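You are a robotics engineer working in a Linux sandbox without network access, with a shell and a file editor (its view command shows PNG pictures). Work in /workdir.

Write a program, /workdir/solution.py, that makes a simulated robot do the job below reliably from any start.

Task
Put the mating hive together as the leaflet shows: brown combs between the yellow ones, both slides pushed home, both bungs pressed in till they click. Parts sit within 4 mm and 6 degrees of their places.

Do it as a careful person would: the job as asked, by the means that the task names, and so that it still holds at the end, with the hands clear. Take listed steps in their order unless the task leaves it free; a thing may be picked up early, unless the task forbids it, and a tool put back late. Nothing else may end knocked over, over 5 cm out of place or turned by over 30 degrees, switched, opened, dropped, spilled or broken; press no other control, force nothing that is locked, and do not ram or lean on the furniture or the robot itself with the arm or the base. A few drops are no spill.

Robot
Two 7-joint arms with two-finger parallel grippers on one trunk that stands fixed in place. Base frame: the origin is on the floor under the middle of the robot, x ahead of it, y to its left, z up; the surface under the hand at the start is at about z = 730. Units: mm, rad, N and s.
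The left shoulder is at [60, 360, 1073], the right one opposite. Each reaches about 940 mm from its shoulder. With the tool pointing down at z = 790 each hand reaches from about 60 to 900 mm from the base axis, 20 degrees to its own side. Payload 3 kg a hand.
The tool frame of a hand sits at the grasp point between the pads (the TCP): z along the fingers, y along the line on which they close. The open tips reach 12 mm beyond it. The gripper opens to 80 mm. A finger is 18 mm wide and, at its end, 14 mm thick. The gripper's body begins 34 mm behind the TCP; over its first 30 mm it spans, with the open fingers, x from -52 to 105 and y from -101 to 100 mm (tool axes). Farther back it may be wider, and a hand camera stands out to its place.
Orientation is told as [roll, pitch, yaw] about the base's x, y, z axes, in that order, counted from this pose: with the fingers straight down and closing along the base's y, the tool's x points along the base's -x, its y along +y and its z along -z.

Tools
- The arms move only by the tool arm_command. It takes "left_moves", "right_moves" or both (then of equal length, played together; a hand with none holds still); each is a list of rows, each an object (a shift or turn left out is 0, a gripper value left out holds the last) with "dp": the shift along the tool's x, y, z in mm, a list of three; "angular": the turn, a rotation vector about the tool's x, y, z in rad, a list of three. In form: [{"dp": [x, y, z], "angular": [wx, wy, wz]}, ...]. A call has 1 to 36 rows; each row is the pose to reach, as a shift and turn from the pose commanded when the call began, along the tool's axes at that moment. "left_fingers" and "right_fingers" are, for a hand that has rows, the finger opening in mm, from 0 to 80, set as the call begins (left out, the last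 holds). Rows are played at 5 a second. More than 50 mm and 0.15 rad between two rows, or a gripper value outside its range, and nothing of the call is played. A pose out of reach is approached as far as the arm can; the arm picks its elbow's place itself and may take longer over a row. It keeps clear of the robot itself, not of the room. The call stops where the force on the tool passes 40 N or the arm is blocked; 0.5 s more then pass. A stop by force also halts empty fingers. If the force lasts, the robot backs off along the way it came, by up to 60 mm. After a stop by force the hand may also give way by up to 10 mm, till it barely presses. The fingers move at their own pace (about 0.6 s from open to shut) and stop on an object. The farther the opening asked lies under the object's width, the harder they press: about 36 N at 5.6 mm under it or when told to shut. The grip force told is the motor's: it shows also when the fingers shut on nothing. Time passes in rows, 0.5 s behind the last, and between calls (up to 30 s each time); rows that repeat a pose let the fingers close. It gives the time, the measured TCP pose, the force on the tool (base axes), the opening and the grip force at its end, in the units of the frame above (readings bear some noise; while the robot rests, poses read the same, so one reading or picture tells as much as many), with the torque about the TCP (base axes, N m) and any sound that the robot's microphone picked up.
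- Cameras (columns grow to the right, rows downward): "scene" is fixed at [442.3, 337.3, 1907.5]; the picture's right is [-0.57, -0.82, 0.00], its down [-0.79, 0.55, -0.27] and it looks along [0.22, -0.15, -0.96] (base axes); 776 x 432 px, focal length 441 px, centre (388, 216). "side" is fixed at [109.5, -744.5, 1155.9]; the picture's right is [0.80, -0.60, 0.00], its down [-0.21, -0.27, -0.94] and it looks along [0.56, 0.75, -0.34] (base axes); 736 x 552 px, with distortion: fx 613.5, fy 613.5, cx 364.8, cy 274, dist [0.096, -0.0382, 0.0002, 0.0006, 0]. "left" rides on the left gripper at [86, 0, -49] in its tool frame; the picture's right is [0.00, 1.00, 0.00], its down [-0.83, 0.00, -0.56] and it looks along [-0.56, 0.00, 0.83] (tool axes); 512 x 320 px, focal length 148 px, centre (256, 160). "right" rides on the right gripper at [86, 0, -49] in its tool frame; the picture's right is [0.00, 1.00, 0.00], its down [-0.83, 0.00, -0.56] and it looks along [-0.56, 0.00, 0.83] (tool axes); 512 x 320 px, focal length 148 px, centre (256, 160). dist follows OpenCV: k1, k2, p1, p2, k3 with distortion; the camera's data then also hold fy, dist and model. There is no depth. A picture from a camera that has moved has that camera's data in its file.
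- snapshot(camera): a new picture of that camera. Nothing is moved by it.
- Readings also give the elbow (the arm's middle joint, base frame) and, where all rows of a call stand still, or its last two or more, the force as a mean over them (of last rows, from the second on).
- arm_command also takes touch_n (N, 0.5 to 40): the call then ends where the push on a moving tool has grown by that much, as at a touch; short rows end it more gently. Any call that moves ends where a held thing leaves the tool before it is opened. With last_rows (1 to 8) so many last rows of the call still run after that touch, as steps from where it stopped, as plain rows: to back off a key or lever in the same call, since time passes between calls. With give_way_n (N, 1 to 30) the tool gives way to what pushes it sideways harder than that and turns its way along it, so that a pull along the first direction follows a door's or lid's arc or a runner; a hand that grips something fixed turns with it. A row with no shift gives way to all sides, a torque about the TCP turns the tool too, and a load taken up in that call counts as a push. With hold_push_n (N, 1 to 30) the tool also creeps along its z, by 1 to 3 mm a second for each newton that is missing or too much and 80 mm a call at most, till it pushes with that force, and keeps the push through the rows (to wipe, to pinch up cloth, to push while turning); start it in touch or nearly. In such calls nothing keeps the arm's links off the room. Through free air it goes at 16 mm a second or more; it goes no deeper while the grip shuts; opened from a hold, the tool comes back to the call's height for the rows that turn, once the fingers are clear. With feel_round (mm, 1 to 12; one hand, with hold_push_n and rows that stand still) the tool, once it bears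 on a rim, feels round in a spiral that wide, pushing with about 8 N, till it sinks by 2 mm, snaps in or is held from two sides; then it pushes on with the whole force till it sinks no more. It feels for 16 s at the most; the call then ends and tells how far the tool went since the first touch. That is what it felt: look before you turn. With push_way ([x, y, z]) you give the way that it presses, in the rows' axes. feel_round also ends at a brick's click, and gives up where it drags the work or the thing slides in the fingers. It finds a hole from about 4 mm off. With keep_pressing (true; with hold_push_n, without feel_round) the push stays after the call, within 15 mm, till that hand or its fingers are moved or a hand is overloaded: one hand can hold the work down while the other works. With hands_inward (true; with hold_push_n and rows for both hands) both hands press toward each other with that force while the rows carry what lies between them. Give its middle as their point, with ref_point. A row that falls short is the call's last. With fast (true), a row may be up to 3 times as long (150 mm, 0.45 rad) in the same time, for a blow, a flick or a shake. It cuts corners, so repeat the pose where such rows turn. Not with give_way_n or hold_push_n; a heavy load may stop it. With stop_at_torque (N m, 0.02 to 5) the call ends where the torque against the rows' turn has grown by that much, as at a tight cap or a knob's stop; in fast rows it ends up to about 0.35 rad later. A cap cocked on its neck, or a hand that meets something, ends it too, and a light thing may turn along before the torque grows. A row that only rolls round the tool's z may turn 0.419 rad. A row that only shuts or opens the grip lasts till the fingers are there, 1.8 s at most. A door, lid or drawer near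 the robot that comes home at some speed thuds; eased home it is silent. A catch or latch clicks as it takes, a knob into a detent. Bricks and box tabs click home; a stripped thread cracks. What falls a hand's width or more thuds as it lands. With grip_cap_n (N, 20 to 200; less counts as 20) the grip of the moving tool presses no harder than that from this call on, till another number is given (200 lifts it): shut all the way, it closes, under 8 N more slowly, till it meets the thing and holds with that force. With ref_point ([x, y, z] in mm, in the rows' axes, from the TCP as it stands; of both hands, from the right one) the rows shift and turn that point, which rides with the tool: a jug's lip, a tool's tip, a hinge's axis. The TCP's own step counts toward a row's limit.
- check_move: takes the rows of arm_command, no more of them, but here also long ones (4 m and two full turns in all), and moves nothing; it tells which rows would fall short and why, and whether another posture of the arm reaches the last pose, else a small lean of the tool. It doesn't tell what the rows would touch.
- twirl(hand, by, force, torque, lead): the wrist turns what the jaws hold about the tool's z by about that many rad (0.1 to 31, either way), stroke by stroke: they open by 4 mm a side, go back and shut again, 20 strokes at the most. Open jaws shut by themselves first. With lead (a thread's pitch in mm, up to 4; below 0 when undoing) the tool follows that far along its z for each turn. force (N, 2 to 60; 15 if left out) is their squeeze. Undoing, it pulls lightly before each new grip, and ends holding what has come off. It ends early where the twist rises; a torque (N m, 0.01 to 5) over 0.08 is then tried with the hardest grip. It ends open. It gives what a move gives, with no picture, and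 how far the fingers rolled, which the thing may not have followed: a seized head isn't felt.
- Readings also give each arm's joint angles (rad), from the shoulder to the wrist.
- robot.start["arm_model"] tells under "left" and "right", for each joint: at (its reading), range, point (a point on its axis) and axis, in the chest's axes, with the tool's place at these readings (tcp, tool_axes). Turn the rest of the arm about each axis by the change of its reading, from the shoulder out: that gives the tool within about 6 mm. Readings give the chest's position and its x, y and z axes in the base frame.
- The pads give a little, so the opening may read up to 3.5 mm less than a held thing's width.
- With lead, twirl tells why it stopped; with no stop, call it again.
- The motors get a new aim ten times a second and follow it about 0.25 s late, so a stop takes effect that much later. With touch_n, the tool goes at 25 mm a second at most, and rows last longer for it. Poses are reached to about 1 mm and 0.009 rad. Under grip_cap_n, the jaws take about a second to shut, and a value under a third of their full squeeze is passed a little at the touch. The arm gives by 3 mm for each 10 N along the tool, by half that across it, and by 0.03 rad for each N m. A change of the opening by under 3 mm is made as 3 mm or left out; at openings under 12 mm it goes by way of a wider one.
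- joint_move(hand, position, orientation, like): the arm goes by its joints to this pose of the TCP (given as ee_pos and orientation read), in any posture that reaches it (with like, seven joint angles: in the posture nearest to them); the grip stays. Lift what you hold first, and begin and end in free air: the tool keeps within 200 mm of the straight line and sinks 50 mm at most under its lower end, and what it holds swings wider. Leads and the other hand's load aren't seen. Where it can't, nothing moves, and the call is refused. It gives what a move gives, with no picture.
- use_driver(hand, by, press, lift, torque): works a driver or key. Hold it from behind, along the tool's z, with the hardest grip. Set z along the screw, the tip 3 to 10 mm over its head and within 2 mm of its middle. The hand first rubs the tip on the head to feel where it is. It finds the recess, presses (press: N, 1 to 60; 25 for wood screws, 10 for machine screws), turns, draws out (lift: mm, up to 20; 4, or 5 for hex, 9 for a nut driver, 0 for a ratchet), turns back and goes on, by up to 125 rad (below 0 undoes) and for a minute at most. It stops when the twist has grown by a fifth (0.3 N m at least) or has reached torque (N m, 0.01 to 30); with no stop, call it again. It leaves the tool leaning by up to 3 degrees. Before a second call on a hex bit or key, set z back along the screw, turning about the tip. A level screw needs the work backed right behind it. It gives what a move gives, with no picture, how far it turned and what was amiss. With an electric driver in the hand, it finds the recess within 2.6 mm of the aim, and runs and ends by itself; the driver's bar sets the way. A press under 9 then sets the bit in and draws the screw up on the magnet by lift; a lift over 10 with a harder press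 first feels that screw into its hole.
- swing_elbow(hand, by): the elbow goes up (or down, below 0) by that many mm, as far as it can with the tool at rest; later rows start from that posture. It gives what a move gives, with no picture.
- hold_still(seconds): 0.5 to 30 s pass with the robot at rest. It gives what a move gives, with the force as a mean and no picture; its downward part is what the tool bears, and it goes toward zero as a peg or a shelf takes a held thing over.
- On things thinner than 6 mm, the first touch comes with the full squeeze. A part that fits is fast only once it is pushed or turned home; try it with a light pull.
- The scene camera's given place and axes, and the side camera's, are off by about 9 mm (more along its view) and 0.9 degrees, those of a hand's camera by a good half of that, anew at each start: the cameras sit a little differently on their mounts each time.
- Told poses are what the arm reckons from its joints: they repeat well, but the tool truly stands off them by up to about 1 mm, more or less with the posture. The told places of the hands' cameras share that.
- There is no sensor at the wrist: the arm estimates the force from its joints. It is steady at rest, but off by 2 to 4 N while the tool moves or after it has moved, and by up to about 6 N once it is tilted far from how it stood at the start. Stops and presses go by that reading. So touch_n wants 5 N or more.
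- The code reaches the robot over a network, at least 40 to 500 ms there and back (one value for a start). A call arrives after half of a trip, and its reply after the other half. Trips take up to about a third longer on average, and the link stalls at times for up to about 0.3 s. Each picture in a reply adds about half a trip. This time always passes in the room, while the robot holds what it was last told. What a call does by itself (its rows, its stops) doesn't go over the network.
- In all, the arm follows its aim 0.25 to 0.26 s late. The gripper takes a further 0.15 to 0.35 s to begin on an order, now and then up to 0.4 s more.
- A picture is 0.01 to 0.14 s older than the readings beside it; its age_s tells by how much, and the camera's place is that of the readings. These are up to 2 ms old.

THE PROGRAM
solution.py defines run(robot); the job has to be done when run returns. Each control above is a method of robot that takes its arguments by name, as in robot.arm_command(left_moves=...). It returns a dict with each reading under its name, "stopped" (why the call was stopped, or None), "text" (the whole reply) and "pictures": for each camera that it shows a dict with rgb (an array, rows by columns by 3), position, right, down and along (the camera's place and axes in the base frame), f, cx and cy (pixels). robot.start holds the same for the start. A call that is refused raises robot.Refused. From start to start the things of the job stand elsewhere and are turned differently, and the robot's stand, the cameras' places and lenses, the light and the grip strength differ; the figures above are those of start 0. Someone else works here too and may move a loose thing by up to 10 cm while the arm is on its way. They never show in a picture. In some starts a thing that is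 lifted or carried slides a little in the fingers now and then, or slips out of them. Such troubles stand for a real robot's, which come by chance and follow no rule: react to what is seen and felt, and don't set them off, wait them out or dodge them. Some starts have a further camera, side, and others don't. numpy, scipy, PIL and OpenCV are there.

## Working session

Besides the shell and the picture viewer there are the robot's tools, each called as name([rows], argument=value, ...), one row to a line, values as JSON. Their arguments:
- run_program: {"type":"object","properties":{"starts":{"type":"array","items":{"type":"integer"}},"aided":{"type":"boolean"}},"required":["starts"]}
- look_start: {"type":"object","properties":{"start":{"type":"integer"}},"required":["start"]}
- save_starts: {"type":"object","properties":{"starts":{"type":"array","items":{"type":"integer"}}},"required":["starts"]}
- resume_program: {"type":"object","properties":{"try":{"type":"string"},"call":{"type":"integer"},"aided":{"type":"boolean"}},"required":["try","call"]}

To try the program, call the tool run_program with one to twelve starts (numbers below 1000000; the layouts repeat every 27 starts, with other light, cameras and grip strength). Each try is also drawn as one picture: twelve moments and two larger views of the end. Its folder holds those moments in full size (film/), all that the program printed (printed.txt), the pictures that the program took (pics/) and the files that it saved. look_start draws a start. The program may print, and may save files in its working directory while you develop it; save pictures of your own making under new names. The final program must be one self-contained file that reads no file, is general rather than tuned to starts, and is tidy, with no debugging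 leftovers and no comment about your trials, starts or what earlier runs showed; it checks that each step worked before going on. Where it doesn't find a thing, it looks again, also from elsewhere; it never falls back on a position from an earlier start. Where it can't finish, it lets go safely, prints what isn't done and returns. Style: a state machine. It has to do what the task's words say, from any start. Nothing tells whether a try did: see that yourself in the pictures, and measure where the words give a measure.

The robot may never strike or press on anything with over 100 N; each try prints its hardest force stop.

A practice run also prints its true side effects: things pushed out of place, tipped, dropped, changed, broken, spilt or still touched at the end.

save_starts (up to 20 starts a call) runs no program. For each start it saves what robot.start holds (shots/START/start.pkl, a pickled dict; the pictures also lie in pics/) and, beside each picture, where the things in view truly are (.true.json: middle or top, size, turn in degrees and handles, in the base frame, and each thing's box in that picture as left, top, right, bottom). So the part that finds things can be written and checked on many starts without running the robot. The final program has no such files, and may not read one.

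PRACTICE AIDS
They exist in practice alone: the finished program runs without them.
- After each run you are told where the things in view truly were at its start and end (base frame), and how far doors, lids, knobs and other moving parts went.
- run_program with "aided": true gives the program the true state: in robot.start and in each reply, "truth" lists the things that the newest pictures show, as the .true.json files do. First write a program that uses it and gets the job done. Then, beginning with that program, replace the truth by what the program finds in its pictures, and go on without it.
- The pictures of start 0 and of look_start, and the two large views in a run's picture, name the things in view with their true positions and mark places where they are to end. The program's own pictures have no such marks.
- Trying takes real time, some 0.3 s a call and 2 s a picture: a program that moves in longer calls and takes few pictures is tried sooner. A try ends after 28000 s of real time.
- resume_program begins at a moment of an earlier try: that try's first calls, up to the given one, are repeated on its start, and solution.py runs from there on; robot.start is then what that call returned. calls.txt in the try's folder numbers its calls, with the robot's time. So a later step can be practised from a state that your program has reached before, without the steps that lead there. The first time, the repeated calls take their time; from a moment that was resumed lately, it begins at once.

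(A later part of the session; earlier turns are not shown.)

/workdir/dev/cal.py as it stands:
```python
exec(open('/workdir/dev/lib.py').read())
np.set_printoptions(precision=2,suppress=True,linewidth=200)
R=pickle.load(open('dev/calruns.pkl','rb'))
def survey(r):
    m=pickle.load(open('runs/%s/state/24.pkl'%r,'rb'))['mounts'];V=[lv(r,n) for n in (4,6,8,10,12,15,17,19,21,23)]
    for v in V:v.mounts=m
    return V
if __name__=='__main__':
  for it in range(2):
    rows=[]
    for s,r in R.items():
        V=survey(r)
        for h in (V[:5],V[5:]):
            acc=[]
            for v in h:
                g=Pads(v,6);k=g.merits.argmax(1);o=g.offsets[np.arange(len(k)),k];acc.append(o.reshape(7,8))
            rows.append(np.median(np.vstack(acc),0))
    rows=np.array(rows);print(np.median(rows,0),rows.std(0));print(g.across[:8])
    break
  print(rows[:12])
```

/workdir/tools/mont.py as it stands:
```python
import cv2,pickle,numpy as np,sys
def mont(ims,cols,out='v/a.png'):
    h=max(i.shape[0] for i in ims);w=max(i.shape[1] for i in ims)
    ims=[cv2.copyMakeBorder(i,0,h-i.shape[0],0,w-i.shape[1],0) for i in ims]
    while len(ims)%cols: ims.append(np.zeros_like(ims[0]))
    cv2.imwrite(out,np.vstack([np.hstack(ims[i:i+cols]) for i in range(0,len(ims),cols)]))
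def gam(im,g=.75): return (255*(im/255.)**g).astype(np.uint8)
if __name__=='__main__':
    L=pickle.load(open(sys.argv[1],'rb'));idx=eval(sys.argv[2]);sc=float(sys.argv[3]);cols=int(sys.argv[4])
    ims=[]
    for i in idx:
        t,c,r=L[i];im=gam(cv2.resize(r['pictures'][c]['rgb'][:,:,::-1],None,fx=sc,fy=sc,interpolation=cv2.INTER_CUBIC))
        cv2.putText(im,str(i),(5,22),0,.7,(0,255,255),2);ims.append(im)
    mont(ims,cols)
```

```bash
cd /workdir; cat src/b_model.py src/c_fit.py
```

```text
# -------------------------------------------------------------------- models

# Each paint against the bench, in logarithms: brightness, red less green, blue less green; then their spreads.
PAINTS = {"table": ((-0.03, -0.02, -0.03), (0.32, 0.07, 0.10)), "blue": ((0.30, -0.59, 0.50), (0.50, 0.10, 0.10)),
          "red": ((-0.05, 0.42, 0.14), (0.40, 0.16, 0.12)), "green": ((-0.15, -0.62, 0.00), (0.40, 0.20, 0.13)),
          "white": ((0.70, -0.34, 0.31), (0.35, 0.07, 0.08)), "wood": ((0.60, -0.16, -0.02), (0.22, 0.07, 0.09)),
          "brown": ((-0.20, 0.02, 0.03), (0.50, 0.08, 0.14)), "cork": ((0.15, -0.04, -0.03), (0.20, 0.06, 0.08)),
          "pine": ((0.40, -0.07, 0.00), (0.25, 0.04, 0.07)), "dark": ((-1.00, 0.00, -0.15), (0.50, 0.20, 0.25)),
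          "wax": ((-0.45, 0.11, -0.08), (0.45, 0.055, 0.22)), "yellow": ((0.00, -0.14, -0.62), (0.60, 0.08, 0.25))}
COLOURS = list(PAINTS) + ["metal", "any", "robot"]
ROBOT = COLOURS.index("robot")
TO_PAINT = np.array([[1 / 3, 1, 0], [1 / 3, -1, -1], [1 / 3, 0, 1]])
TINTS = np.array([mean for mean, _ in PAINTS.values()] + [[np.nan] * 3] * 3) @ np.linalg.inv(TO_PAINT)
TINTS[[COLOURS.index("brown"), COLOURS.index("cork")]] = np.nan  # Brighter or darker than what is round them, by the light.

# The body's x runs from the entrance to the feeder; the floor slide goes in from its -y side.
NOTCHES = [-103.5 + 35 * k for k in range(5)]
FRAMES = ("comb", "foundation")
PARTS = ("floor", "gate", "grid", "feeder", *FRAMES, "crown", "bung", "roof")
GROOVE = 61.5
HOLES = (-80.0, 80.0)
RACK_SLOTS = [shift(x, 0, 18) for x in (-80, -40, 0, 40, 80)]
BLOCK_SLOTS = [shift(x, 0, 6) for x in (-25, 25)]


def make_shapes():
    teeth = [(-122, NOTCHES[0] - 9.2)] + [(x + 9.2, x + 25.8) for x in NOTCHES[:-1]] + [(NOTCHES[-1] + 9.2, 54)]
    pegs = [(-97.5, -89.3), (89.3, 97.5)] + [(x + 9.3, x + 30.7) for x in (-80, -40, 0, 40)]
    solids = {
        "body": [box("wood", (-136, 136), (-69, 69), (0, 8)), box("wood", (-171.5, -136), (-49.7, 49.7), (0, 16.5)),
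                 box("any", (-122, 122), (-55, 55), (13, 17)), box("dark", (-100, 100), (-69.03, -68), (8, 12.8)),
                 box("dark", (-136.03, -135), (-23, 23), (16.5, 30))]
        + mirrored(0, box("blue", (122, 136), (-69, 69), (8, 125)))
        + mirrored(1, box("blue", (-122, 122), (55, 69), (8, 111)), box("blue", (-122, 122), (62, 69), (111, 125)),
                   box("metal", (-145, -142), (25, 36), (16.5, 69.5)), box("metal", (-142, -136), (31, 36), (16.5, 69.5)),
                   box("wood", (GROOVE - 6, GROOVE - 3), (49, 55), (17, 110)),
                   box("wood", (GROOVE + 3, GROOVE + 6), (49, 55), (17, 110)),
                   *[box("metal", x, (55.6, 62), (111, 117)) for x in teeth]),
        "floor": [prism("white", 2, (0, 3.5), [(-98.4, 0), (98.4, 0), (98.4, 121.5), (92, 127.5), (-92, 127.5), (-98.4, 121.5)]),
                  box("wood", (-105.5, 105.5), (-7.3, 0), (0.6, 15)), box("wood", (-11.3, 11.3), (-30.7, -7.3), (0.6, 19.3))],
        "gate": [box("red", (-2, 2), (-29.8, 29.8), (0, 74)), box("red", (-23.6, -2), (-7.6, 7.6), (57, 74))],
        "grid": [box("green", (-1.9, 1.9), (-54, 54), (0, 104))],
        "feeder": [box("white", (-21.1, 21.1), (-4, 4), (80, 98.4)), box("any", (-20, 20), (-48, 48), (0, 3))]
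        + mirrored(0, box("white", (21.1, 23.1), (-49.1, 49.1), (1.5, 98.4)))
        + mirrored(1, prism("white", 2, (1.5, 98.4), [(-23.1, 49.1), (23.1, 49.1), (21.1, 51.1), (-21.1, 51.1)])),
        "comb": [box("brown", (-8, 8), (-61, 61), (82, 92)), box("brown", (-7.4, 7.4), (-50, 50), (0, 82))],
        "foundation": [box("wood", (-8, 8), (-61, 61), (82, 92)), box("wood", (-7.4, 7.4), (-50, 50), (0, 82))],
        "crown": [box("wood", (-136.3, 136.3), (-69, 69), (1, 7)), box("wood", (-27, 27), (-7.3, 7.3), (7, 26)),
                  box("any", (-110, 110), (-45, 45), (0, 1))] + [disc("dark", x, 0, 13, (2, 7.03)) for x in HOLES],
        "bung": [disc("cork", 0, 0, 16.8, (7.7, 22.4)), disc("cork", 0, 0, 11.5, (0, 7.7))],
        "roof": [box("wood", (-152, 152), (-8.8, 8.8), (66, 89.3)),
                 prism("blue", 0, (-146, 146), [(-78, 0), (78, 0), (78, 34), (0, 66.5), (-78, 34)])]
        + mirrored(1, prism("red", 0, (-153, 153), [(0, 72), (88.7, 34), (88.7, 30.4), (0, 68.4)])),
        "block": [box("pine", (-44.8, 44.8), (-64.4, 64.4), (1.2, 6)), box("pine", (-22.2, 22.2), (-64.4, 64.4), (6, 25.7)),
                  box("any", (-35, 35), (-55, 55), (0, 1.2))] + mirrored(0, box("pine", (27.8, 44.8), (-64.4, 64.4), (6, 25.7))),
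        "rack": [box("pine", (-99.6, 99.6), (-69, 69), (1.8, 6)), box("any", (-90, 90), (-60, 60), (0, 1.8))]
        + mirrored(1, box("pine", (-99.6, 99.6), (55.3, 69), (6, 100)), box("pine", (-99.6, 99.6), (63, 69), (100, 106.5)),
                   *[box("pine", x, (55.6, 62), (100, 106)) for x in pegs]),
        "leaflet": [prism("white", 0, (-210, 210), [(0, 2), (125.5, 271), (128, 270), (2.5, 1)])],
    }
    return {kind: Shape(parts) for kind, parts in solids.items()}


SHAPES = make_shapes()
FINGER = Shape([prism("robot", 0, (-9.5, 9.5), [(0, 12), (13, 12), (0, -9), (15, -9)]),
                prism("robot", 0, (-11, 11), [(3, -9), (15, -9), (12, -34), (28, -34)])], 4)
PALM = Shape([prism("robot", 1, (-102, 102), [(-20, -34), (20, -34), (31, -75), (-31, -75), (31, -100), (-31, -100)])], 6)
WRIST = Shape([disc("robot", 0, 0, 50, (-290, -95), 10), box("robot", (-52, -20), (-20, 20), (-95, -45)),
               prism("robot", 1, (-16, 16), [(97, -41), (75, -55), (108, -63), (90, -79)]),
               prism("robot", 1, (-7, 7), [(78, -60), (88, -77), (25, -92), (25, -106)]),
               box("robot", (-25, 25), (-90, 90), (-148, -104))], 8)
PAD_OUTLINE = np.array([(8.75, 0, 10.3), (8.75, 9.3, 10.3), (8.75, 9.7, -5.1), (-8.75, 9.7, -5.1), (-8.75, 0, -5.1)])
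TOOL_DOWN = turn("y", 180)
CAMERA = frame([86, 0, -49], np.array([[0, 1, 0], [-0.828, 0, -0.561], [-0.561, 0, 0.828]]).T)


def hand_bodies(tool, opening, whole=True):
    """The shapes of a hand with their poses; its own camera has no view of the wrist."""
    fingers = [(FINGER, tool @ turn("z", side) @ shift(0, opening / 2, 0)) for side in (0, 180)]
    return fingers + [(PALM, tool)] + [(WRIST, tool)] * whole


class Thing:
    """A part or a fixture.  Its pose is in the base frame, or in the tool frame of the hand that holds it."""

    def __init__(self, kind, pose, rests=False, host=None):
        self.kind, self.shape, self.pose = kind, SHAPES[kind], pose
        self.rests, self.host, self.hand = rests, host, None
        self.match = self.weakest = self.seen = self.grain = self.paint = 0.0
        self.false_alarms, self.failed_grips = 0, []

    @property
    def middle(self):
        return apply(self.pose, self.shape.middle)

# -------------------------------------------------------------------- seeing

class View:
    """One picture, its camera, and where the hands were when it was taken."""

    def __init__(self, camera, picture, mounts, tools, openings):
        self.camera, self.mounts, self.tools, self.openings = camera, mounts, tools, openings
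        self.rgb = cv2.GaussianBlur(np.asarray(picture["rgb"], np.float32), (0, 0), 0.5)
        self.told = frame(picture["position"], np.array([picture[k] for k in ("right", "down", "along")]).T)
        self.f, self.centre = picture["f"], np.array([picture["cx"], picture["cy"]]) - 0.5
        self.size = np.array(self.rgb.shape[1::-1])

    @property
    def pose(self):
        return self.told @ self.mounts[self.camera]

    def project(self, points):
        """Pixels of base-frame points, and which of them lie in the picture."""
        local = apply(inverse(self.pose), points)
        pixels = local[..., :2] / np.maximum(local[..., 2:], 1) * self.f + self.centre
        return pixels, (local[..., 2] > 15) & ((pixels > 3) & (pixels < self.size - 4)).all(-1)

    def rays(self, pixels):
        return unit(np.c_[(pixels - self.centre) / self.f, np.ones(len(pixels))] @ self.pose[:3, :3].T)

    def place(self, thing):
        return self.tools[thing.hand] @ thing.pose if thing.hand else thing.pose

    def cast(self, things, pixels):
        """Range, colour and surface normal that the models predict at these pixels."""
        origin, ways = self.pose[:3, 3], self.rays(pixels)
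        reach = (TABLE - origin[2]) / np.minimum(ways[:, 2], -1e-6)
        ground = origin + ways * reach[:, None]
        bench = (abs(ground[:, 0] - 900) < 360) & (abs(ground[:, 1]) < 560)
        colour, normal = np.where(bench, COLOURS.index("table"), COLOURS.index("any")), np.tile(UP, (len(ways), 1))
        reach += 10
        bodies = [(thing.shape, self.place(thing)) for thing in things]
        for hand in HANDS:
            bodies += hand_bodies(self.tools[hand], self.openings[hand], hand != self.camera)
        for shape, pose in bodies:
            t, face = shape.cast(apply(inverse(pose), origin), ways @ pose[:3, :3])
            hit = t < reach
            reach[hit], colour[hit] = t[hit], shape.colours[shape.owner[face[hit]]]
            normal[hit] = shape.planes[face[hit], :3] @ pose[:3, :3].T
        return reach, colour, normal

    @cached_property
    def masks(self):
        """For each pixel: whether no hand hides it, and whether the bench lies behind it."""
        coarse = np.stack(np.meshgrid(*(np.arange(1.5, n, 4) for n in self.size)), -1)
        colour = self.cast([], coarse.reshape(-1, 2))[1].reshape(coarse.shape[:2])
        free = cv2.erode((colour != ROBOT).astype(np.float32), np.ones((3, 3)))
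        return [cv2.resize(mask, tuple(self.size), interpolation=cv2.INTER_NEAREST) for mask in (free, free * (colour == 0))]

    @cached_property
    def logs(self):
        """Each pixel's colour against the bench's, in the terms of the paints."""
        logs = np.log(self.rgb + 6) @ TO_PAINT.astype(np.float32)
        bench = cv2.blur(logs, (2, 2))[2::4, 2::4][self.masks[1][2::4, 2::4] > 0]
        typical = np.array([4.2, 0.46, -0.47])
        for width in (0.15, 0.08, 0.05, 0.05):
            weight = np.exp(-0.5 * (((bench - typical) / [6 * width, width, 1.5 * width]) ** 2).sum(1))
            typical = (weight @ bench + typical) / (weight.sum() + 1)
        return logs - typical.astype(np.float32)

    @cached_property
    def paints(self):
        """For each pixel: how likely each paint is, and last its brightness."""
        odds = [np.exp(-0.5 * (((self.logs - np.float32(mean)) / np.float32(spread)) ** 2).sum(2))
                for mean, spread in PAINTS.values()]
        rivals = sum(odds[:COLOURS.index("brown")]) + 0.01
        return [np.minimum(layer / rivals, 1) for layer in odds] + [self.logs[..., 0].copy()]


def read(image, pixels):
    """Interpolated values of an image at pixels (an array of rows by columns by 2)."""
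    return cv2.remap(image, pixels.astype(np.float32), None, cv2.INTER_LINEAR, borderMode=cv2.BORDER_REPLICATE)


def hue_weighted(contrast):
    """Shade changes brightness but hardly the hue, so the hue counts for more."""
    grey = contrast.mean(-1, keepdims=True)
    return grey + 2.5 * (contrast - grey)


class Edges:
    """The model edges of one thing that a view should show, and the picture's edges next to each."""

    def __init__(self, view, thing, things, span):
        self.view, self.thing = view, thing
        shape, pose, eye = thing.shape, view.place(thing), view.pose[:3, 3]
        points = apply(pose, shape.edge_points)
        pixels, inside = view.project(points)
        along = view.project(apply(pose, shape.edge_points + 0.1 * shape.edge_ways))[0] - pixels
        facing = np.einsum("nkj,nj->nk", shape.edge_sides, apply(inverse(pose), eye) - shape.edge_points) > 0
        sharp = (shape.edge_sides[:, 0] * shape.edge_sides[:, 1]).sum(1) < 0.85
        pitch = np.linalg.norm(along, axis=1) * 10 * shape.spacing
        index = np.flatnonzero(inside & facing.any(1) & (sharp | ~facing.all(1)) & (shape.edge_lots * 3 < pitch))
        across = unit(along[index]) @ np.array([[0, 1], [-1, 0]])
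        pixels = pixels[index]
        reach, colour, normal = view.cast(things, np.vstack([pixels - 0.8 * across, pixels + 0.8 * across, pixels]))
        reach, colour, normal = reach.reshape(3, -1), colour.reshape(3, -1), normal.reshape(3, -1, 3)
        depth = np.linalg.norm(points[index] - eye, axis=1)
        differ = (colour[0] != colour[1]) | ((normal[0] * normal[1]).sum(1) < 0.85)
        keep = (reach[2] > depth - 1.0) & (reach[:2].max(0) > depth - 8) & differ & (colour != ROBOT).all(0)
        self.index, self.across, self.pixels = index[keep], across[keep], pixels[keep]
        self.points, self.colours = shape.edge_points[self.index], colour[:2, keep]
        self.trust = np.where(self.colours[0] != self.colours[1], 1.0, 0.5)
        if len(self.index):
            self._search(span)

    def _search(self, span):
        steps = np.arange(-span - 1.5, span + 1.6, 0.5)
        line = self.pixels[:, None] + steps[:, None] * self.across[:, None]
        along = (self.across @ np.array([[0, -1], [1, 0]]))[:, None]
        profile = sum(read(self.view.rgb, line + k * along) for k in (-1, 0, 1)) / 3
        rise = profile[:, 4:] + profile[:, 3:-1] - profile[:, 1:-3] - profile[:, :-4]
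        contrast = hue_weighted(rise / (2 * profile.mean(1, keepdims=True) + 30))
        strength = np.linalg.norm(contrast, axis=2)
        expected = hue_weighted(TINTS[self.colours[1]] - TINTS[self.colours[0]])
        known = np.nan_to_num(np.linalg.norm(expected, axis=1)) > 0.2
        agree = np.einsum("nsc,nc->ns", unit(contrast), unit(np.nan_to_num(expected)))
        merit = strength / (strength + 0.15) * np.where(known[:, None], np.clip(0.55 + agree, 0.08, 1), 0.8)
        before, here, after = strength[:, :-2], strength[:, 1:-1], strength[:, 2:]
        merit = np.where((here > before) & (here >= after) & (here > 0.04), merit[:, 1:-1], 0)
        place = steps[3:-3] + 0.25 * np.clip((before - after) / np.minimum(before - 2 * here + after, -1e-9), -1, 1)
        best = np.argsort(-merit, axis=1)[:, :5]
        self.merits, self.offsets = np.take_along_axis(merit, best, 1), np.take_along_axis(place, best, 1)

    def pull(self, blur):
        """How far each model edge should move across itself (px), how sure that is, and its slopes."""
        view, thing = self.view, self.thing
        to_camera = inverse(view.pose) @ view.place(thing)
        local = apply(to_camera, self.points)
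        pixels = local[:, :2] / local[:, 2:] * view.f + view.centre
        misses = self.offsets - ((pixels - self.pixels) * self.across).sum(1, keepdims=True)
        odds = self.merits ** 2 * np.exp(-0.5 * (misses / blur) ** 2)
        total = odds.sum(1)
        miss = (odds * misses).sum(1) / (total + 1e-12)
        slope = np.c_[self.across, -(self.across * local[:, :2]).sum(1) / local[:, 2]] * view.f / local[:, 2:]
        own = slope @ to_camera[:3, :3]
        by_pose = np.c_[own, np.cross(self.points - thing.shape.middle, own)]
        return miss, self.trust * total / (total + 0.12), by_pose, -np.c_[slope, np.cross(local, slope)]


class Pads(Edges):
    """The outlines of a hand's black pads in its own camera: they tell how that camera sits on its mount."""

    def __init__(self, view, span):
        self.view, self.thing = view, Thing("bung", view.tools[view.camera])
        outline = PAD_OUTLINE + [0, view.openings[view.camera] / 2, 0]
        ends = np.array([(a * flip, b * flip) for flip in ((1, 1, 1), (1, -1, 1)) for a, b in zip(outline, outline[1:])])
        self.points = np.vstack(np.linspace(ends[:, 0], ends[:, 1], 11)[2:-2])
        self.index, self.pixels = np.arange(len(self.points)), view.project(apply(self.thing.pose, self.points))[0]
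        along = np.diff(view.project(apply(self.thing.pose, ends))[0], axis=1)[:, 0]
        self.across = np.tile(unit(along) @ np.array([[0, 1], [-1, 0]]), (7, 1))
        self.colours, self.trust = np.full((2, len(self.points)), ROBOT), 1.0
        self._search(span)


def stiffness(pose, shift_spread, turn_spread):
    """A prior on a pose, in its own axes, from spreads (mm, degrees) along and about the outer axes."""
    axes = np.kron(np.eye(2), pose[:3, :3])
    spread = np.r_[np.broadcast_to(shift_spread, 3), np.radians(np.broadcast_to(turn_spread, 3))]
    return axes.T @ np.diag(spread ** -2.0) @ axes


def fit(priors, views, things, spans=(6, 3, 2), cameras=(), pads=False):
    """Moves the things in priors (thing: stiffness), and the named cameras' mounts, onto the pictures' edges."""
    loose = list(priors)
    centres = [shift(*thing.shape.middle) for thing in loose]
    anchors = [inverse(thing.pose @ centre) for thing, centre in zip(loose, centres)]
    slot = {key: slice(6 * k, 6 * k + 6) for k, key in enumerate(loose + list(cameras))}
    mounts = views[0].mounts
    for span in spans:
        groups = [Edges(view, thing, things, span) for view in views for thing in loose]
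        groups = [group for group in groups if len(group.index)] + [Pads(view, span) for view in views if pads]
        for blur in np.geomspace(span / 2, max(span / 5, 0.6), 6):
            A, b = np.zeros((6 * len(slot), 6 * len(slot))), np.zeros(6 * len(slot))
            for thing, anchor, centre in zip(loose, anchors, centres):
                A[slot[thing], slot[thing]] = priors[thing]
                b[slot[thing]] = -priors[thing] @ untwist(anchor @ thing.pose @ centre)
            for camera in cameras:
                A[slot[camera], slot[camera]] = stiffness(np.eye(4), 5, 0.6)
                b[slot[camera]] = -A[slot[camera], slot[camera]] @ untwist(mounts[camera])
            for group in groups:
                miss, weight, *slopes = group.pull(blur)
                free = {key: part for key, part in zip((group.thing, group.view.camera), slopes) if key in slot}
                slopes, where = np.hstack(list(free.values())), np.r_[tuple(slot[key] for key in free)]
                weighted = slopes.T * weight / (2 * blur) ** 2
                A[np.ix_(where, where)] += weighted @ slopes
                b[where] += weighted @ miss
            step = np.linalg.solve(A, b)
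            for thing, centre in zip(loose, centres):
                thing.pose = thing.pose @ centre @ twist(step[slot[thing]]) @ inverse(centre)
            for camera in cameras:
                mounts[camera] = mounts[camera] @ twist(step[slot[camera]])
    for thing in loose:
        grade(thing, [group for group in groups if group.thing is thing])


def grade(thing, groups):
    """Notes how many of a thing's edges should show, what share of them does, that share for the worst direction,
    and how many millimetres a pixel covers there."""
    expected, met = np.zeros((2, 3, 3))
    sharpness = 1e-6
    for group in groups:
        _, weight, slopes, _ = group.pull(0.8)
        ways = unit(slopes[:, :3])
        expected += ways.T * group.trust @ ways
        met += ways.T * weight @ ways
        sharpness += weight @ (slopes[:, :3] ** 2).sum(1)
    thing.seen = np.trace(expected)
    thing.match = np.trace(met) / max(thing.seen, 8)
    thing.grain = np.sqrt(np.trace(met) / sharpness)
    thing.weakest = np.linalg.eigvals(np.linalg.solve(expected + 6 * np.eye(3), met + 3 * np.eye(3))).real.min()
```

```bash
cd /workdir; cat dev/lib.py dev/t_sv.py dev/dbg2.py; head -c 3000 runs/044_start227/log.txt
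```

```text
import sys,pickle,time,glob,json,os
sys.path.insert(0,'/workdir/tools')
for _f in sorted(glob.glob('/workdir/src/[a-y]*.py')): exec(compile(open(_f).read(),_f,'exec'))
from mont import mont,gam
def fmt(T): return '(%.1f %.1f %.1f y%.1f l%.1f)'%(*T[:3,3],yaw_of(T),lean_of(T))
KIND={'hive body':'body','floor slide':'floor','entrance slide':'gate','queen grid':'grid','syrup feeder':'feeder','foundation frame':'foundation','comb frame':'comb','crown board':'crown','hive roof':'roof','cork bung':'bung','slotted block':'block','frame rack':'rack'}
def from_truth(L):
    out=[]
    for t in L:
        if t['name'] not in KIND: continue
        k=KIND[t['name']];R=turn('z',t['yaw'])@turn('y',-t['tilt'] if k=='gate' and t['tilt']<5 else t['tilt'] if k=='grid' else 0)
        if k=='gate' and t['tilt']>5: R=turn('z',t['yaw'])@turn('y',t['tilt']*(1 if t['tilt']>80 else -1))
        out.append(Thing(k,shift(*t['centre'])@R@shift(*-SHAPES[k].middle)))
    return out
def truth(s):
    T={}
    for f in sorted(glob.glob(f'/workdir/shots/{s%27}/pics/*.true.json')):
        for t in json.load(open(f))['things']: T[(t['name'],tuple(t['centre']))]=t
    return from_truth(T.values())
def load_views(path,keep_mounts=False):
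    L=pickle.load(open(path,'rb'));m={c:np.eye(4) for c in HANDS+('scene',)};V=[]
    for e in L:
        T=e['told'];v=View(e['camera'],dict(rgb=e['rgb'],position=T[:3,3],right=T[:3,0],down=T[:3,1],along=T[:3,2],f=e['f'],cx=e['centre'][0]+.5,cy=e['centre'][1]+.5),e['mounts'] if keep_mounts else m,e['tools'],e['openings']);v.e=e;V.append(v)
    return V
def start_views(s):
    st=pickle.load(open(f'/workdir/shots/{s}/start.pkl','rb'))
    class R: start=st
    a=Arms(R)
    return [View(c,st['pictures'][c],a.mounts,{h:a.tool(h) for h in HANDS},{h:80 for h in HANDS}) for c in('left','right','scene')]
def overlay(view,groups,sc=3,crop=None):
    im=gam(cv2.resize(np.clip(view.rgb,0,255).astype('u1')[:,:,::-1],None,fx=sc,fy=sc,interpolation=cv2.INTER_CUBIC))
    allp=[]
    for g in groups:
        if g.view is not view: continue
        px=view.project(apply(view.place(g.thing),g.points))[0];w=g.pull(.8)[1]/g.trust;allp.append(px)
        for p,a in zip(px,w): cv2.circle(im,tuple(np.round(((p+.5)*sc-.5)*16).astype(int)),12,(0,255,0) if a>.4 else (255,0,255),-1,cv2.LINE_AA,4)
    if crop and allp:
        p=np.vstack(allp);a=np.maximum(p.min(0)-crop,0)*sc;b=(p.max(0)+crop)*sc;im=im[int(a[1]):int(b[1]),int(a[0]):int(b[0])]
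    return im
def draw(view,things,sc=2,crop=None):
    G=[Edges(view,t,things,2) for t in things];return overlay(view,[g for g in G if len(g.index)],sc,crop)
def thaw(L):
    th=[Thing(k,p,r) for k,p,r,_,_ in L]
    for t,e in zip(th,L): t.host=None if e[3] is None else th[e[3]];t.hand=e[4]
    return th
def rundir(r): return glob.glob('/workdir/runs/%s*'%r)[0] if not os.path.isdir('/workdir/runs/'+r) else '/workdir/runs/'+r
def lv(r,n):
    e=pickle.load(open(rundir(r)+'/views/%d.pkl'%n,'rb'));T=e['told']
    v=View(e['camera'],dict(rgb=e['rgb'],position=T[:3,3],right=T[:3,0],down=T[:3,1],along=T[:3,2],f=e['f'],cx=e['centre'][0]+.5,cy=e['centre'][1]+.5),e['mounts'],e['tools'],e['openings']);v.e=e;v.things=thaw(e['things']);v.n=n;return v
def job_at(r,n):
    S=pickle.load(open(rundir(r)+'/state/%d.pkl'%n,'rb'));J=Job.__new__(Job);J.bench=Bench();th=J.bench.things=thaw(S['things']);J.steps=leaflet()
    for s,(i,done),c in zip(J.steps,S['steps'],S['clicked']):s.thing=None if i is None else th[i];s.done=done;s.clicked=c
    class A: reply=dict(clock=0)
    J.arms=A;J.step=J.next_step();return J
Planner.edge=511.
# survey regression over saved runs: python dev/t_sv.py [prefix...]
exec(open('/workdir/dev/cal.py').read().split('if __name__')[0])
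from multiprocessing import Pool
def one(r):
    V=[lv(r,n) for n in (4,6,8,10,12,15,17,19,21,23)];m={c:np.eye(4) for c in HANDS+('scene',)}
    for v in V:v.mounts=m
    T={(u['name'],tuple(u['centre'])):u for v in V for u in v.e['truth']}
    T=[u for u in T.values() if u['name'] in KIND] or None
    th=identify(V);old=job_at(r,24).bench.things;bad=[];sc=[]
    for t in th:
        o=min((o for o in old if o.kind==t.kind),key=lambda o:np.linalg.norm(o.middle-t.middle),default=None)
        d=np.linalg.norm(o.middle-t.middle) if o else 999;a=apart(o.pose,t.pose)[1] if o else 0
        if d>(8 if t.kind=='leaflet' else 3) or (t.kind in('gate','body','floor') and a>8):bad.append((t.kind,int(d),int(a),fmt(t.pose),'m%.2f w%.2f p%.2f'%(t.match,t.weakest,t.paint)))
        sc.append((t.kind,t.match,t.weakest,t.paint))
    return r,len(th),bad,sc
if __name__=='__main__':
    runs=sorted({d.split('/')[1] for p in sys.argv[1:] for d in glob.glob('runs/%s*/state/24.pkl'%p)}) if sys.argv[1:] else list(R.values());S=[]
    with Pool(2) as p:
        for r,n,bad,sc in p.imap(one,runs):
            S+=sc
            if n!=17 or bad:print(r,n,bad,flush=True)
    for k in SHAPES:
        a=np.array([s[1:] for s in S if s[0]==k]);print(k,np.sort(a[:,0]+a[:,1])[:6],np.sort(a[:,2])[:3])

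# ---- development harness
import re,sys,pickle,time,json,os,traceback
KIND={'hive body':'body','floor slide':'floor','entrance slide':'gate','queen grid':'grid','syrup feeder':'feeder','foundation frame':'foundation','comb frame':'comb','crown board':'crown','hive roof':'roof','cork bung':'bung','slotted block':'block','frame rack':'rack'}
class D: n=0;log=[];truth=[];job=None;clock=0;base=0;last={}
def fmt(T): return '(%.1f %.1f %.1f y%.1f l%.1f)'%(*T[:3,3],yaw_of(T),lean_of(T))
def freeze(things): return [(t.kind,t.pose,t.rests,things.index(t.host) if t.host in things else None,t.hand) for t in things]
def thaw(L):
    th=[Thing(k,p,r) for k,p,r,_,_ in L]
    for t,e in zip(th,L): t.host=None if e[3] is None else th[e[3]];t.hand=e[4]
    return th
class Spy:
    def __init__(s,robot): s.r=robot;s.start=robot.start;s.Refused=robot.Refused
    def __getattr__(s,name):
        def call(**k):
            if D.n>CFG.get('calls',1300) or D.clock>CFG.get("clock",2800) or time.process_time()>2000: raise SystemError('WATCHDOG')
            D.n+=1;r=getattr(s.r,name)(**k);D.clock=r.get('clock',D.clock)
            L=r.get('truth');L=L['things'] if isinstance(L,dict) else L
            if name=='snapshot' and L:
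                if D.last.get('n')!=D.n-1:D.truth=[]
                D.truth+=[t for t in L if t not in D.truth];D.last['n']=D.n
            if name=='arm_command':
                h='left' if 'left_moves' in k else 'right'
                ex=[l[:170] for l in r['text'].splitlines() if not l.startswith(('stops so far','left_','right_','clock','chest','left j','right j')) and l.strip()];ex=[re.sub('the force on the tool changed by as much.*','TOUCH',l) for l in ex]
                o={a:b for a,b in k.items() if 'moves' not in a and a!='push_way'}
                print('     #%d %.0fs %s %dr %s %s F%s op%.1f'%(D.n,D.clock,h[0],len(k[h+'_moves']),o or '',r[h+'_ee_pos'],r[h+'_wrist_force'],r[h+'_opening']),ex or '','q%.1f,%.1f'%tuple(r[h+'_joint angles'][0:3:2]) if abs(r[h+'_joint angles'][2])>1 else '')
            elif name!='snapshot':print('     #%d NOTE'%D.n,name,r[k['hand']+'_joint angles'],r['stopped'])
            return r
        return call
_snap=Arms.snapshot
def snapshot(self,camera):
    v=_snap(self,camera)
    e=dict(camera=camera,told=v.told,f=v.f,centre=v.centre,tools=v.tools,openings=v.openings,rgb=v.raw,mounts=dict(v.mounts),clock=D.clock,call=D.n,truth=list(D.truth),things=freeze(D.job.bench.things))
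    os.makedirs('views',exist_ok=True);pickle.dump(e,open('views/%d.pkl'%D.n,'wb'));v.n=D.n
    return v
Arms.snapshot=snapshot
_vi=View.__init__
def vi(self,camera,picture,*a):
    _vi(self,camera,picture,*a);self.raw=picture['rgb']
View.__init__=vi
def versus(t,pose):
    m=apply(pose,t.shape.middle);c=[u for u in D.truth if KIND.get(u['name'])==t.kind]
    if not c:return ''
    u=min(c,key=lambda u:np.linalg.norm(m-u['centre']))
    return 'err%s yaw%d/%d tilt%d'%((m-u['centre']).round(1),yaw_of(pose),u['yaw'],u['tilt'])
def spy_measure(name):
    f=getattr(Bench,name)
    def measure(self,t,views,*a,**k):
        b=t.pose
        try: return f(self,t,views,*a,**k)
        finally:
            d=apply(t.pose,t.shape.middle)-apply(b,t.shape.middle)
            print('   see v%s %s%s m%.2f w%.2f n%d g%.1f d%s %.1fdeg %s'%([v.n for v in views][-2:],t.kind,'(held)'*bool(t.hand),t.match,t.weakest,t.seen,t.grain,d.round(1),apart(b,t.pose)[1],versus(t,views[0].place(t))))
    setattr(Bench,name,measure)
spy_measure('measure');spy_measure('measure_held')
_ff=Bench.find_fallen
def find_fallen(self,t,views,*a):
    r=_ff(self,t,views,*a);print('   fallen v%s'%[v.n for v in views],t.kind,fmt(t.pose),'m%.2f w%.2f p%.2f'%(t.match,t.weakest,D.p),versus(t,t.pose),r);return r
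Bench.find_fallen=find_fallen
_hf=Hunt.find
def hf(self,*a):
    r=_hf(self,*a);D.p=r.paint;return r
Hunt.find=hf
def wrap_state(st):
    f=getattr(Job,st.name.lower())
    def g(self):
        D.tr=getattr(D,'tr',0)+1
        if D.tr>900 or self.step.setbacks>CFG.get('sb',4): raise SystemError('WATCHDOG')
        print('%s [%s] #%d %.0fs cpu%.0f'%(st.name,self.step.name,D.n,D.clock,time.process_time()))
        if st is State.PLAN or st is State.CHOOSE:
            th=self.bench.things;os.makedirs('state',exist_ok=True)
            pickle.dump(dict(things=freeze(th),steps=[(th.index(s.thing) if s.thing in th else None,s.done) for s in self.steps],clicked=[s.clicked for s in self.steps],reviews=list(self.reviews),edge=Planner.edge,mounts=dict(self.arms.mounts)),open('state/%d.pkl'%D.n,'wb'))
            if st is State.PLAN and CFG.get('stop')==self.step.name and self.next_step() is self.step:return State.END
        if st is State.RECOVER:
            self.arms.snapshot('scene');D.truth=D.truth[:];print('   TRUE',[(KIND.get(u['name']),u['centre'],u['yaw'],u['tilt']) for u in D.truth if KIND.get(u['name'],'') in(self.step.kind,self.lost and self.lost.kind)])
        r=f(self)
        if st is State.PLAN and isinstance(self.move,Pull):
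            m=self.move;print('   plan PULL',m.thing.kind,m.hand,fmt(m.thing.pose),m.point.round(),m.way.round(),'tilt %.0f'%(180-lean_of(m.press)))
        if st is State.PLAN and isinstance(self.move,Transfer):
            m=self.move;print('   plan',m.thing.kind,m.hand,fmt(m.thing.pose),'->',fmt(m.place.at()),'grip',m.grip.pose[:3,3].round(),'cant %d'%m.grip.cant if m.grip.cant else '','tilt %.0f'%(180-lean_of(m.place.at()@m.grip.pose)))
        if st is State.SEARCH and self.lost:print('   found',self.lost.kind,fmt(self.lost.pose),'m%.2f w%.2f'%(self.lost.match,self.lost.weakest),versus(self.lost,self.lost.pose))
        if st is State.SURVEY:
            for t in self.bench.things:print('   ',t.kind,fmt(t.pose),'m%.2f w%.2f p%.2f'%(t.match,t.weakest,t.paint),versus(t,t.pose))
        return r
    setattr(Job,st.name.lower(),g)
for _s in State:
    if _s is not State.END:wrap_state(_s)
_sd=Step.seated
def seated(self,*a):
    r=_sd(self,*a);print('   miss %s out %.1f aside %.1f deg %.1f'%(self.kind,*self.misses()),r);return r
Step.seated=seated
def run(robot):
    sys.stdout=open('log.txt','w',buffering=1);np.set_printoptions(suppress=True,linewidth=200)
    job=D.job=Job(Spy(robot));state=State.SURVEY
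    if CFG.get('resume') and robot.start['clock']>1:
        d,n=CFG['resume'];D.n=n;S=pickle.load(open('/workdir/%s/state/%d.pkl'%(d,n),'rb'))
        th=job.bench.things=thaw(S['things']);job.arms.mounts.update(S['mounts']);state=State.CHOOSE
        for s,(i,done),c in zip(job.steps,S['steps'],S.get('clicked',[True]*13)):s.thing=None if i is None else th[i];s.done=done;s.clicked=c and s.thing is not None
        job.reviews=S.get('reviews',job.reviews);Planner.edge=S.get('edge',511.)
    try: job.run(state)
    except Exception: print(traceback.format_exc())
SURVEY [floor slide] #0 0s cpu1
     #1 3s l 13r {'left_fingers': 80.0} [490.2, 400.2, 1060.3] F[0.9, 1.7, -1.1] op80.0  
     #2 6s r 12r {'right_fingers': 80.0} [489.7, -400.2, 1060.4] F[2.2, 2.6, 0.2] op80.0  
     #3 10s l 14r {'left_fingers': 80.0} [600.4, 300.2, 1079.7] F[-0.6, 2.3, -1.5] op80.0  
     #5 12s l 10r {'left_fingers': 80.0} [690.3, 170.0, 1060.0] F[1.9, 1.0, -0.2] op80.0  
     #7 15s l 10r {'left_fingers': 80.0} [790.2, 300.6, 1049.6] F[0.8, 1.5, -1.2] op80.0  
     #9 20s l 19r {'left_fingers': 80.0} [699.9, 399.6, 1050.3] F[1.5, 1.1, -2.0] op80.0  
     #11 26s l 24r {'left_fingers': 80.0} [690.1, 500.0, 1059.9] F[-0.2, 1.1, -2.5] op80.0  
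     #13 30s l 17r {'left_fingers': 80.0} [489.3, 400.1, 1060.4] F[0.9, 3.1, -2.7] op80.0  
     #14 33s r 14r {'right_fingers': 80.0} [600.0, -300.0, 1079.9] F[-3.1, -2.5, 1.1] op80.0  
     #16 36s r 10r {'right_fingers': 80.0} [690.3, -169.8, 1059.8] F[-1.8, 0.6, 0.8] op80.0  
     #18 39s r 10r {'right_fingers': 80.0} [789.8, -300.2, 1049.8] F[-1.1, 1.6, -0.8] op80.0  
     #20 43s r 19r {'right_fingers': 80.0} [699.9, -399.9, 1050.8] F[-0.4, -1.2, -1.2] op80.0  
     #22 49s r 24r {'right_fingers': 80.0} [689.9, -499.4, 1059.6] F[-1.3, 0.1, -0.2] op80.0  
     #24 53s r 17r {'right_fingers': 80.0} [489.7, -400.2, 1060.3] F[2.7, -0.3, -1.2] op80.0  
     #25 83s l 14r {'left_fingers': 80.0} [639.5, 109.6, 1039.3] F[1.1, 2.2, -0.1] op80.0  
     #27 86s l 12r {'left_fingers': 80.0} [770.0, 130.1, 1049.6] F[-0.1, 2.2, -1.3] op80.0  
     #29 90s l 18r {'left_fingers': 80.0} [699.6, 279.8, 1039.3] F[0.7, 1.6, -1.2] op80.0  
     #31 93s l 9r {'left_fingers': 80.0} [779.3, 430.7, 1049.3] F[0.9, 2.4, -1.8] op80.0  
     #33 96s l 11r {'left_fingers': 80.0} [620.2, 450.1, 1039.7] F[1.5, 2.4, -0.5] op80.0  
     #35 99s l 11r {'left_fingers': 80.0} [490.0, 400.1, 1060.0] F[1.1, 2.6, -2.1] op80.0  
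     #36 102s r 14r {'right_fingers': 80.0} [640.2, -110.0, 1040.0] F[-1.9, -1.5, -0.5] op80.0  
     #38 106s r 12r {'right_fingers': 80.0} [769.9, -130.1, 1050.5] F[-1.3, 0.0, 0.0] op80.0  
     #40 110s r 18r {'right_fingers': 80.0} [700.0, -280.4, 1040.0] F[0.1, -0.1, 0.1] op80.0  
     #42 113s r 9r {'right_fingers': 80.0} [780.6, -429.8, 1049.6] F[-1.6, 1.0, -0.3] op80.0  
     #44 116s r 11r {'right_fingers': 80.0} [619.5, -450.2, 1039.9] F[-2.5, -0.8, -0.9] op80.0  
     #46 119s r 11r {'right_fingers': 80.0} [490.0, -400.2, 1059.6] F[0.5, -0.3, -1.2] op80.0  
     #47 152s l 14r {'left_fingers': 80.0} [600.0, 300.2, 1079.3] F[0.4, 2.4, -0.6] op80.0  
     #49 155s l 10r {'left_fingers': 80.0} [689.6, 169.7, 1060.3] F[1.3, 2.1, -1.8] op80.0  
     #51 158s l 10r {'left_fingers': 80.0} [789.7, 300.7, 1050.1] F[0.5, 0.7, -2.0] op80.0  
     #53 162s l 19r {'left_fingers': 80.0} [699.8, 399.8, 1050.3] F[1.4, -0.2, -1.9] op80.0  
     #55 168s l 24r {'left_fingers': 80.0} [689.4, 499.6, 1059.8] F[1.3, 0.4, -3.3] op80.0  
     #57 172s l 17r {'left_fingers': 80.0} [490.2, 399.8, 1060.4] F[1.4, 2
```

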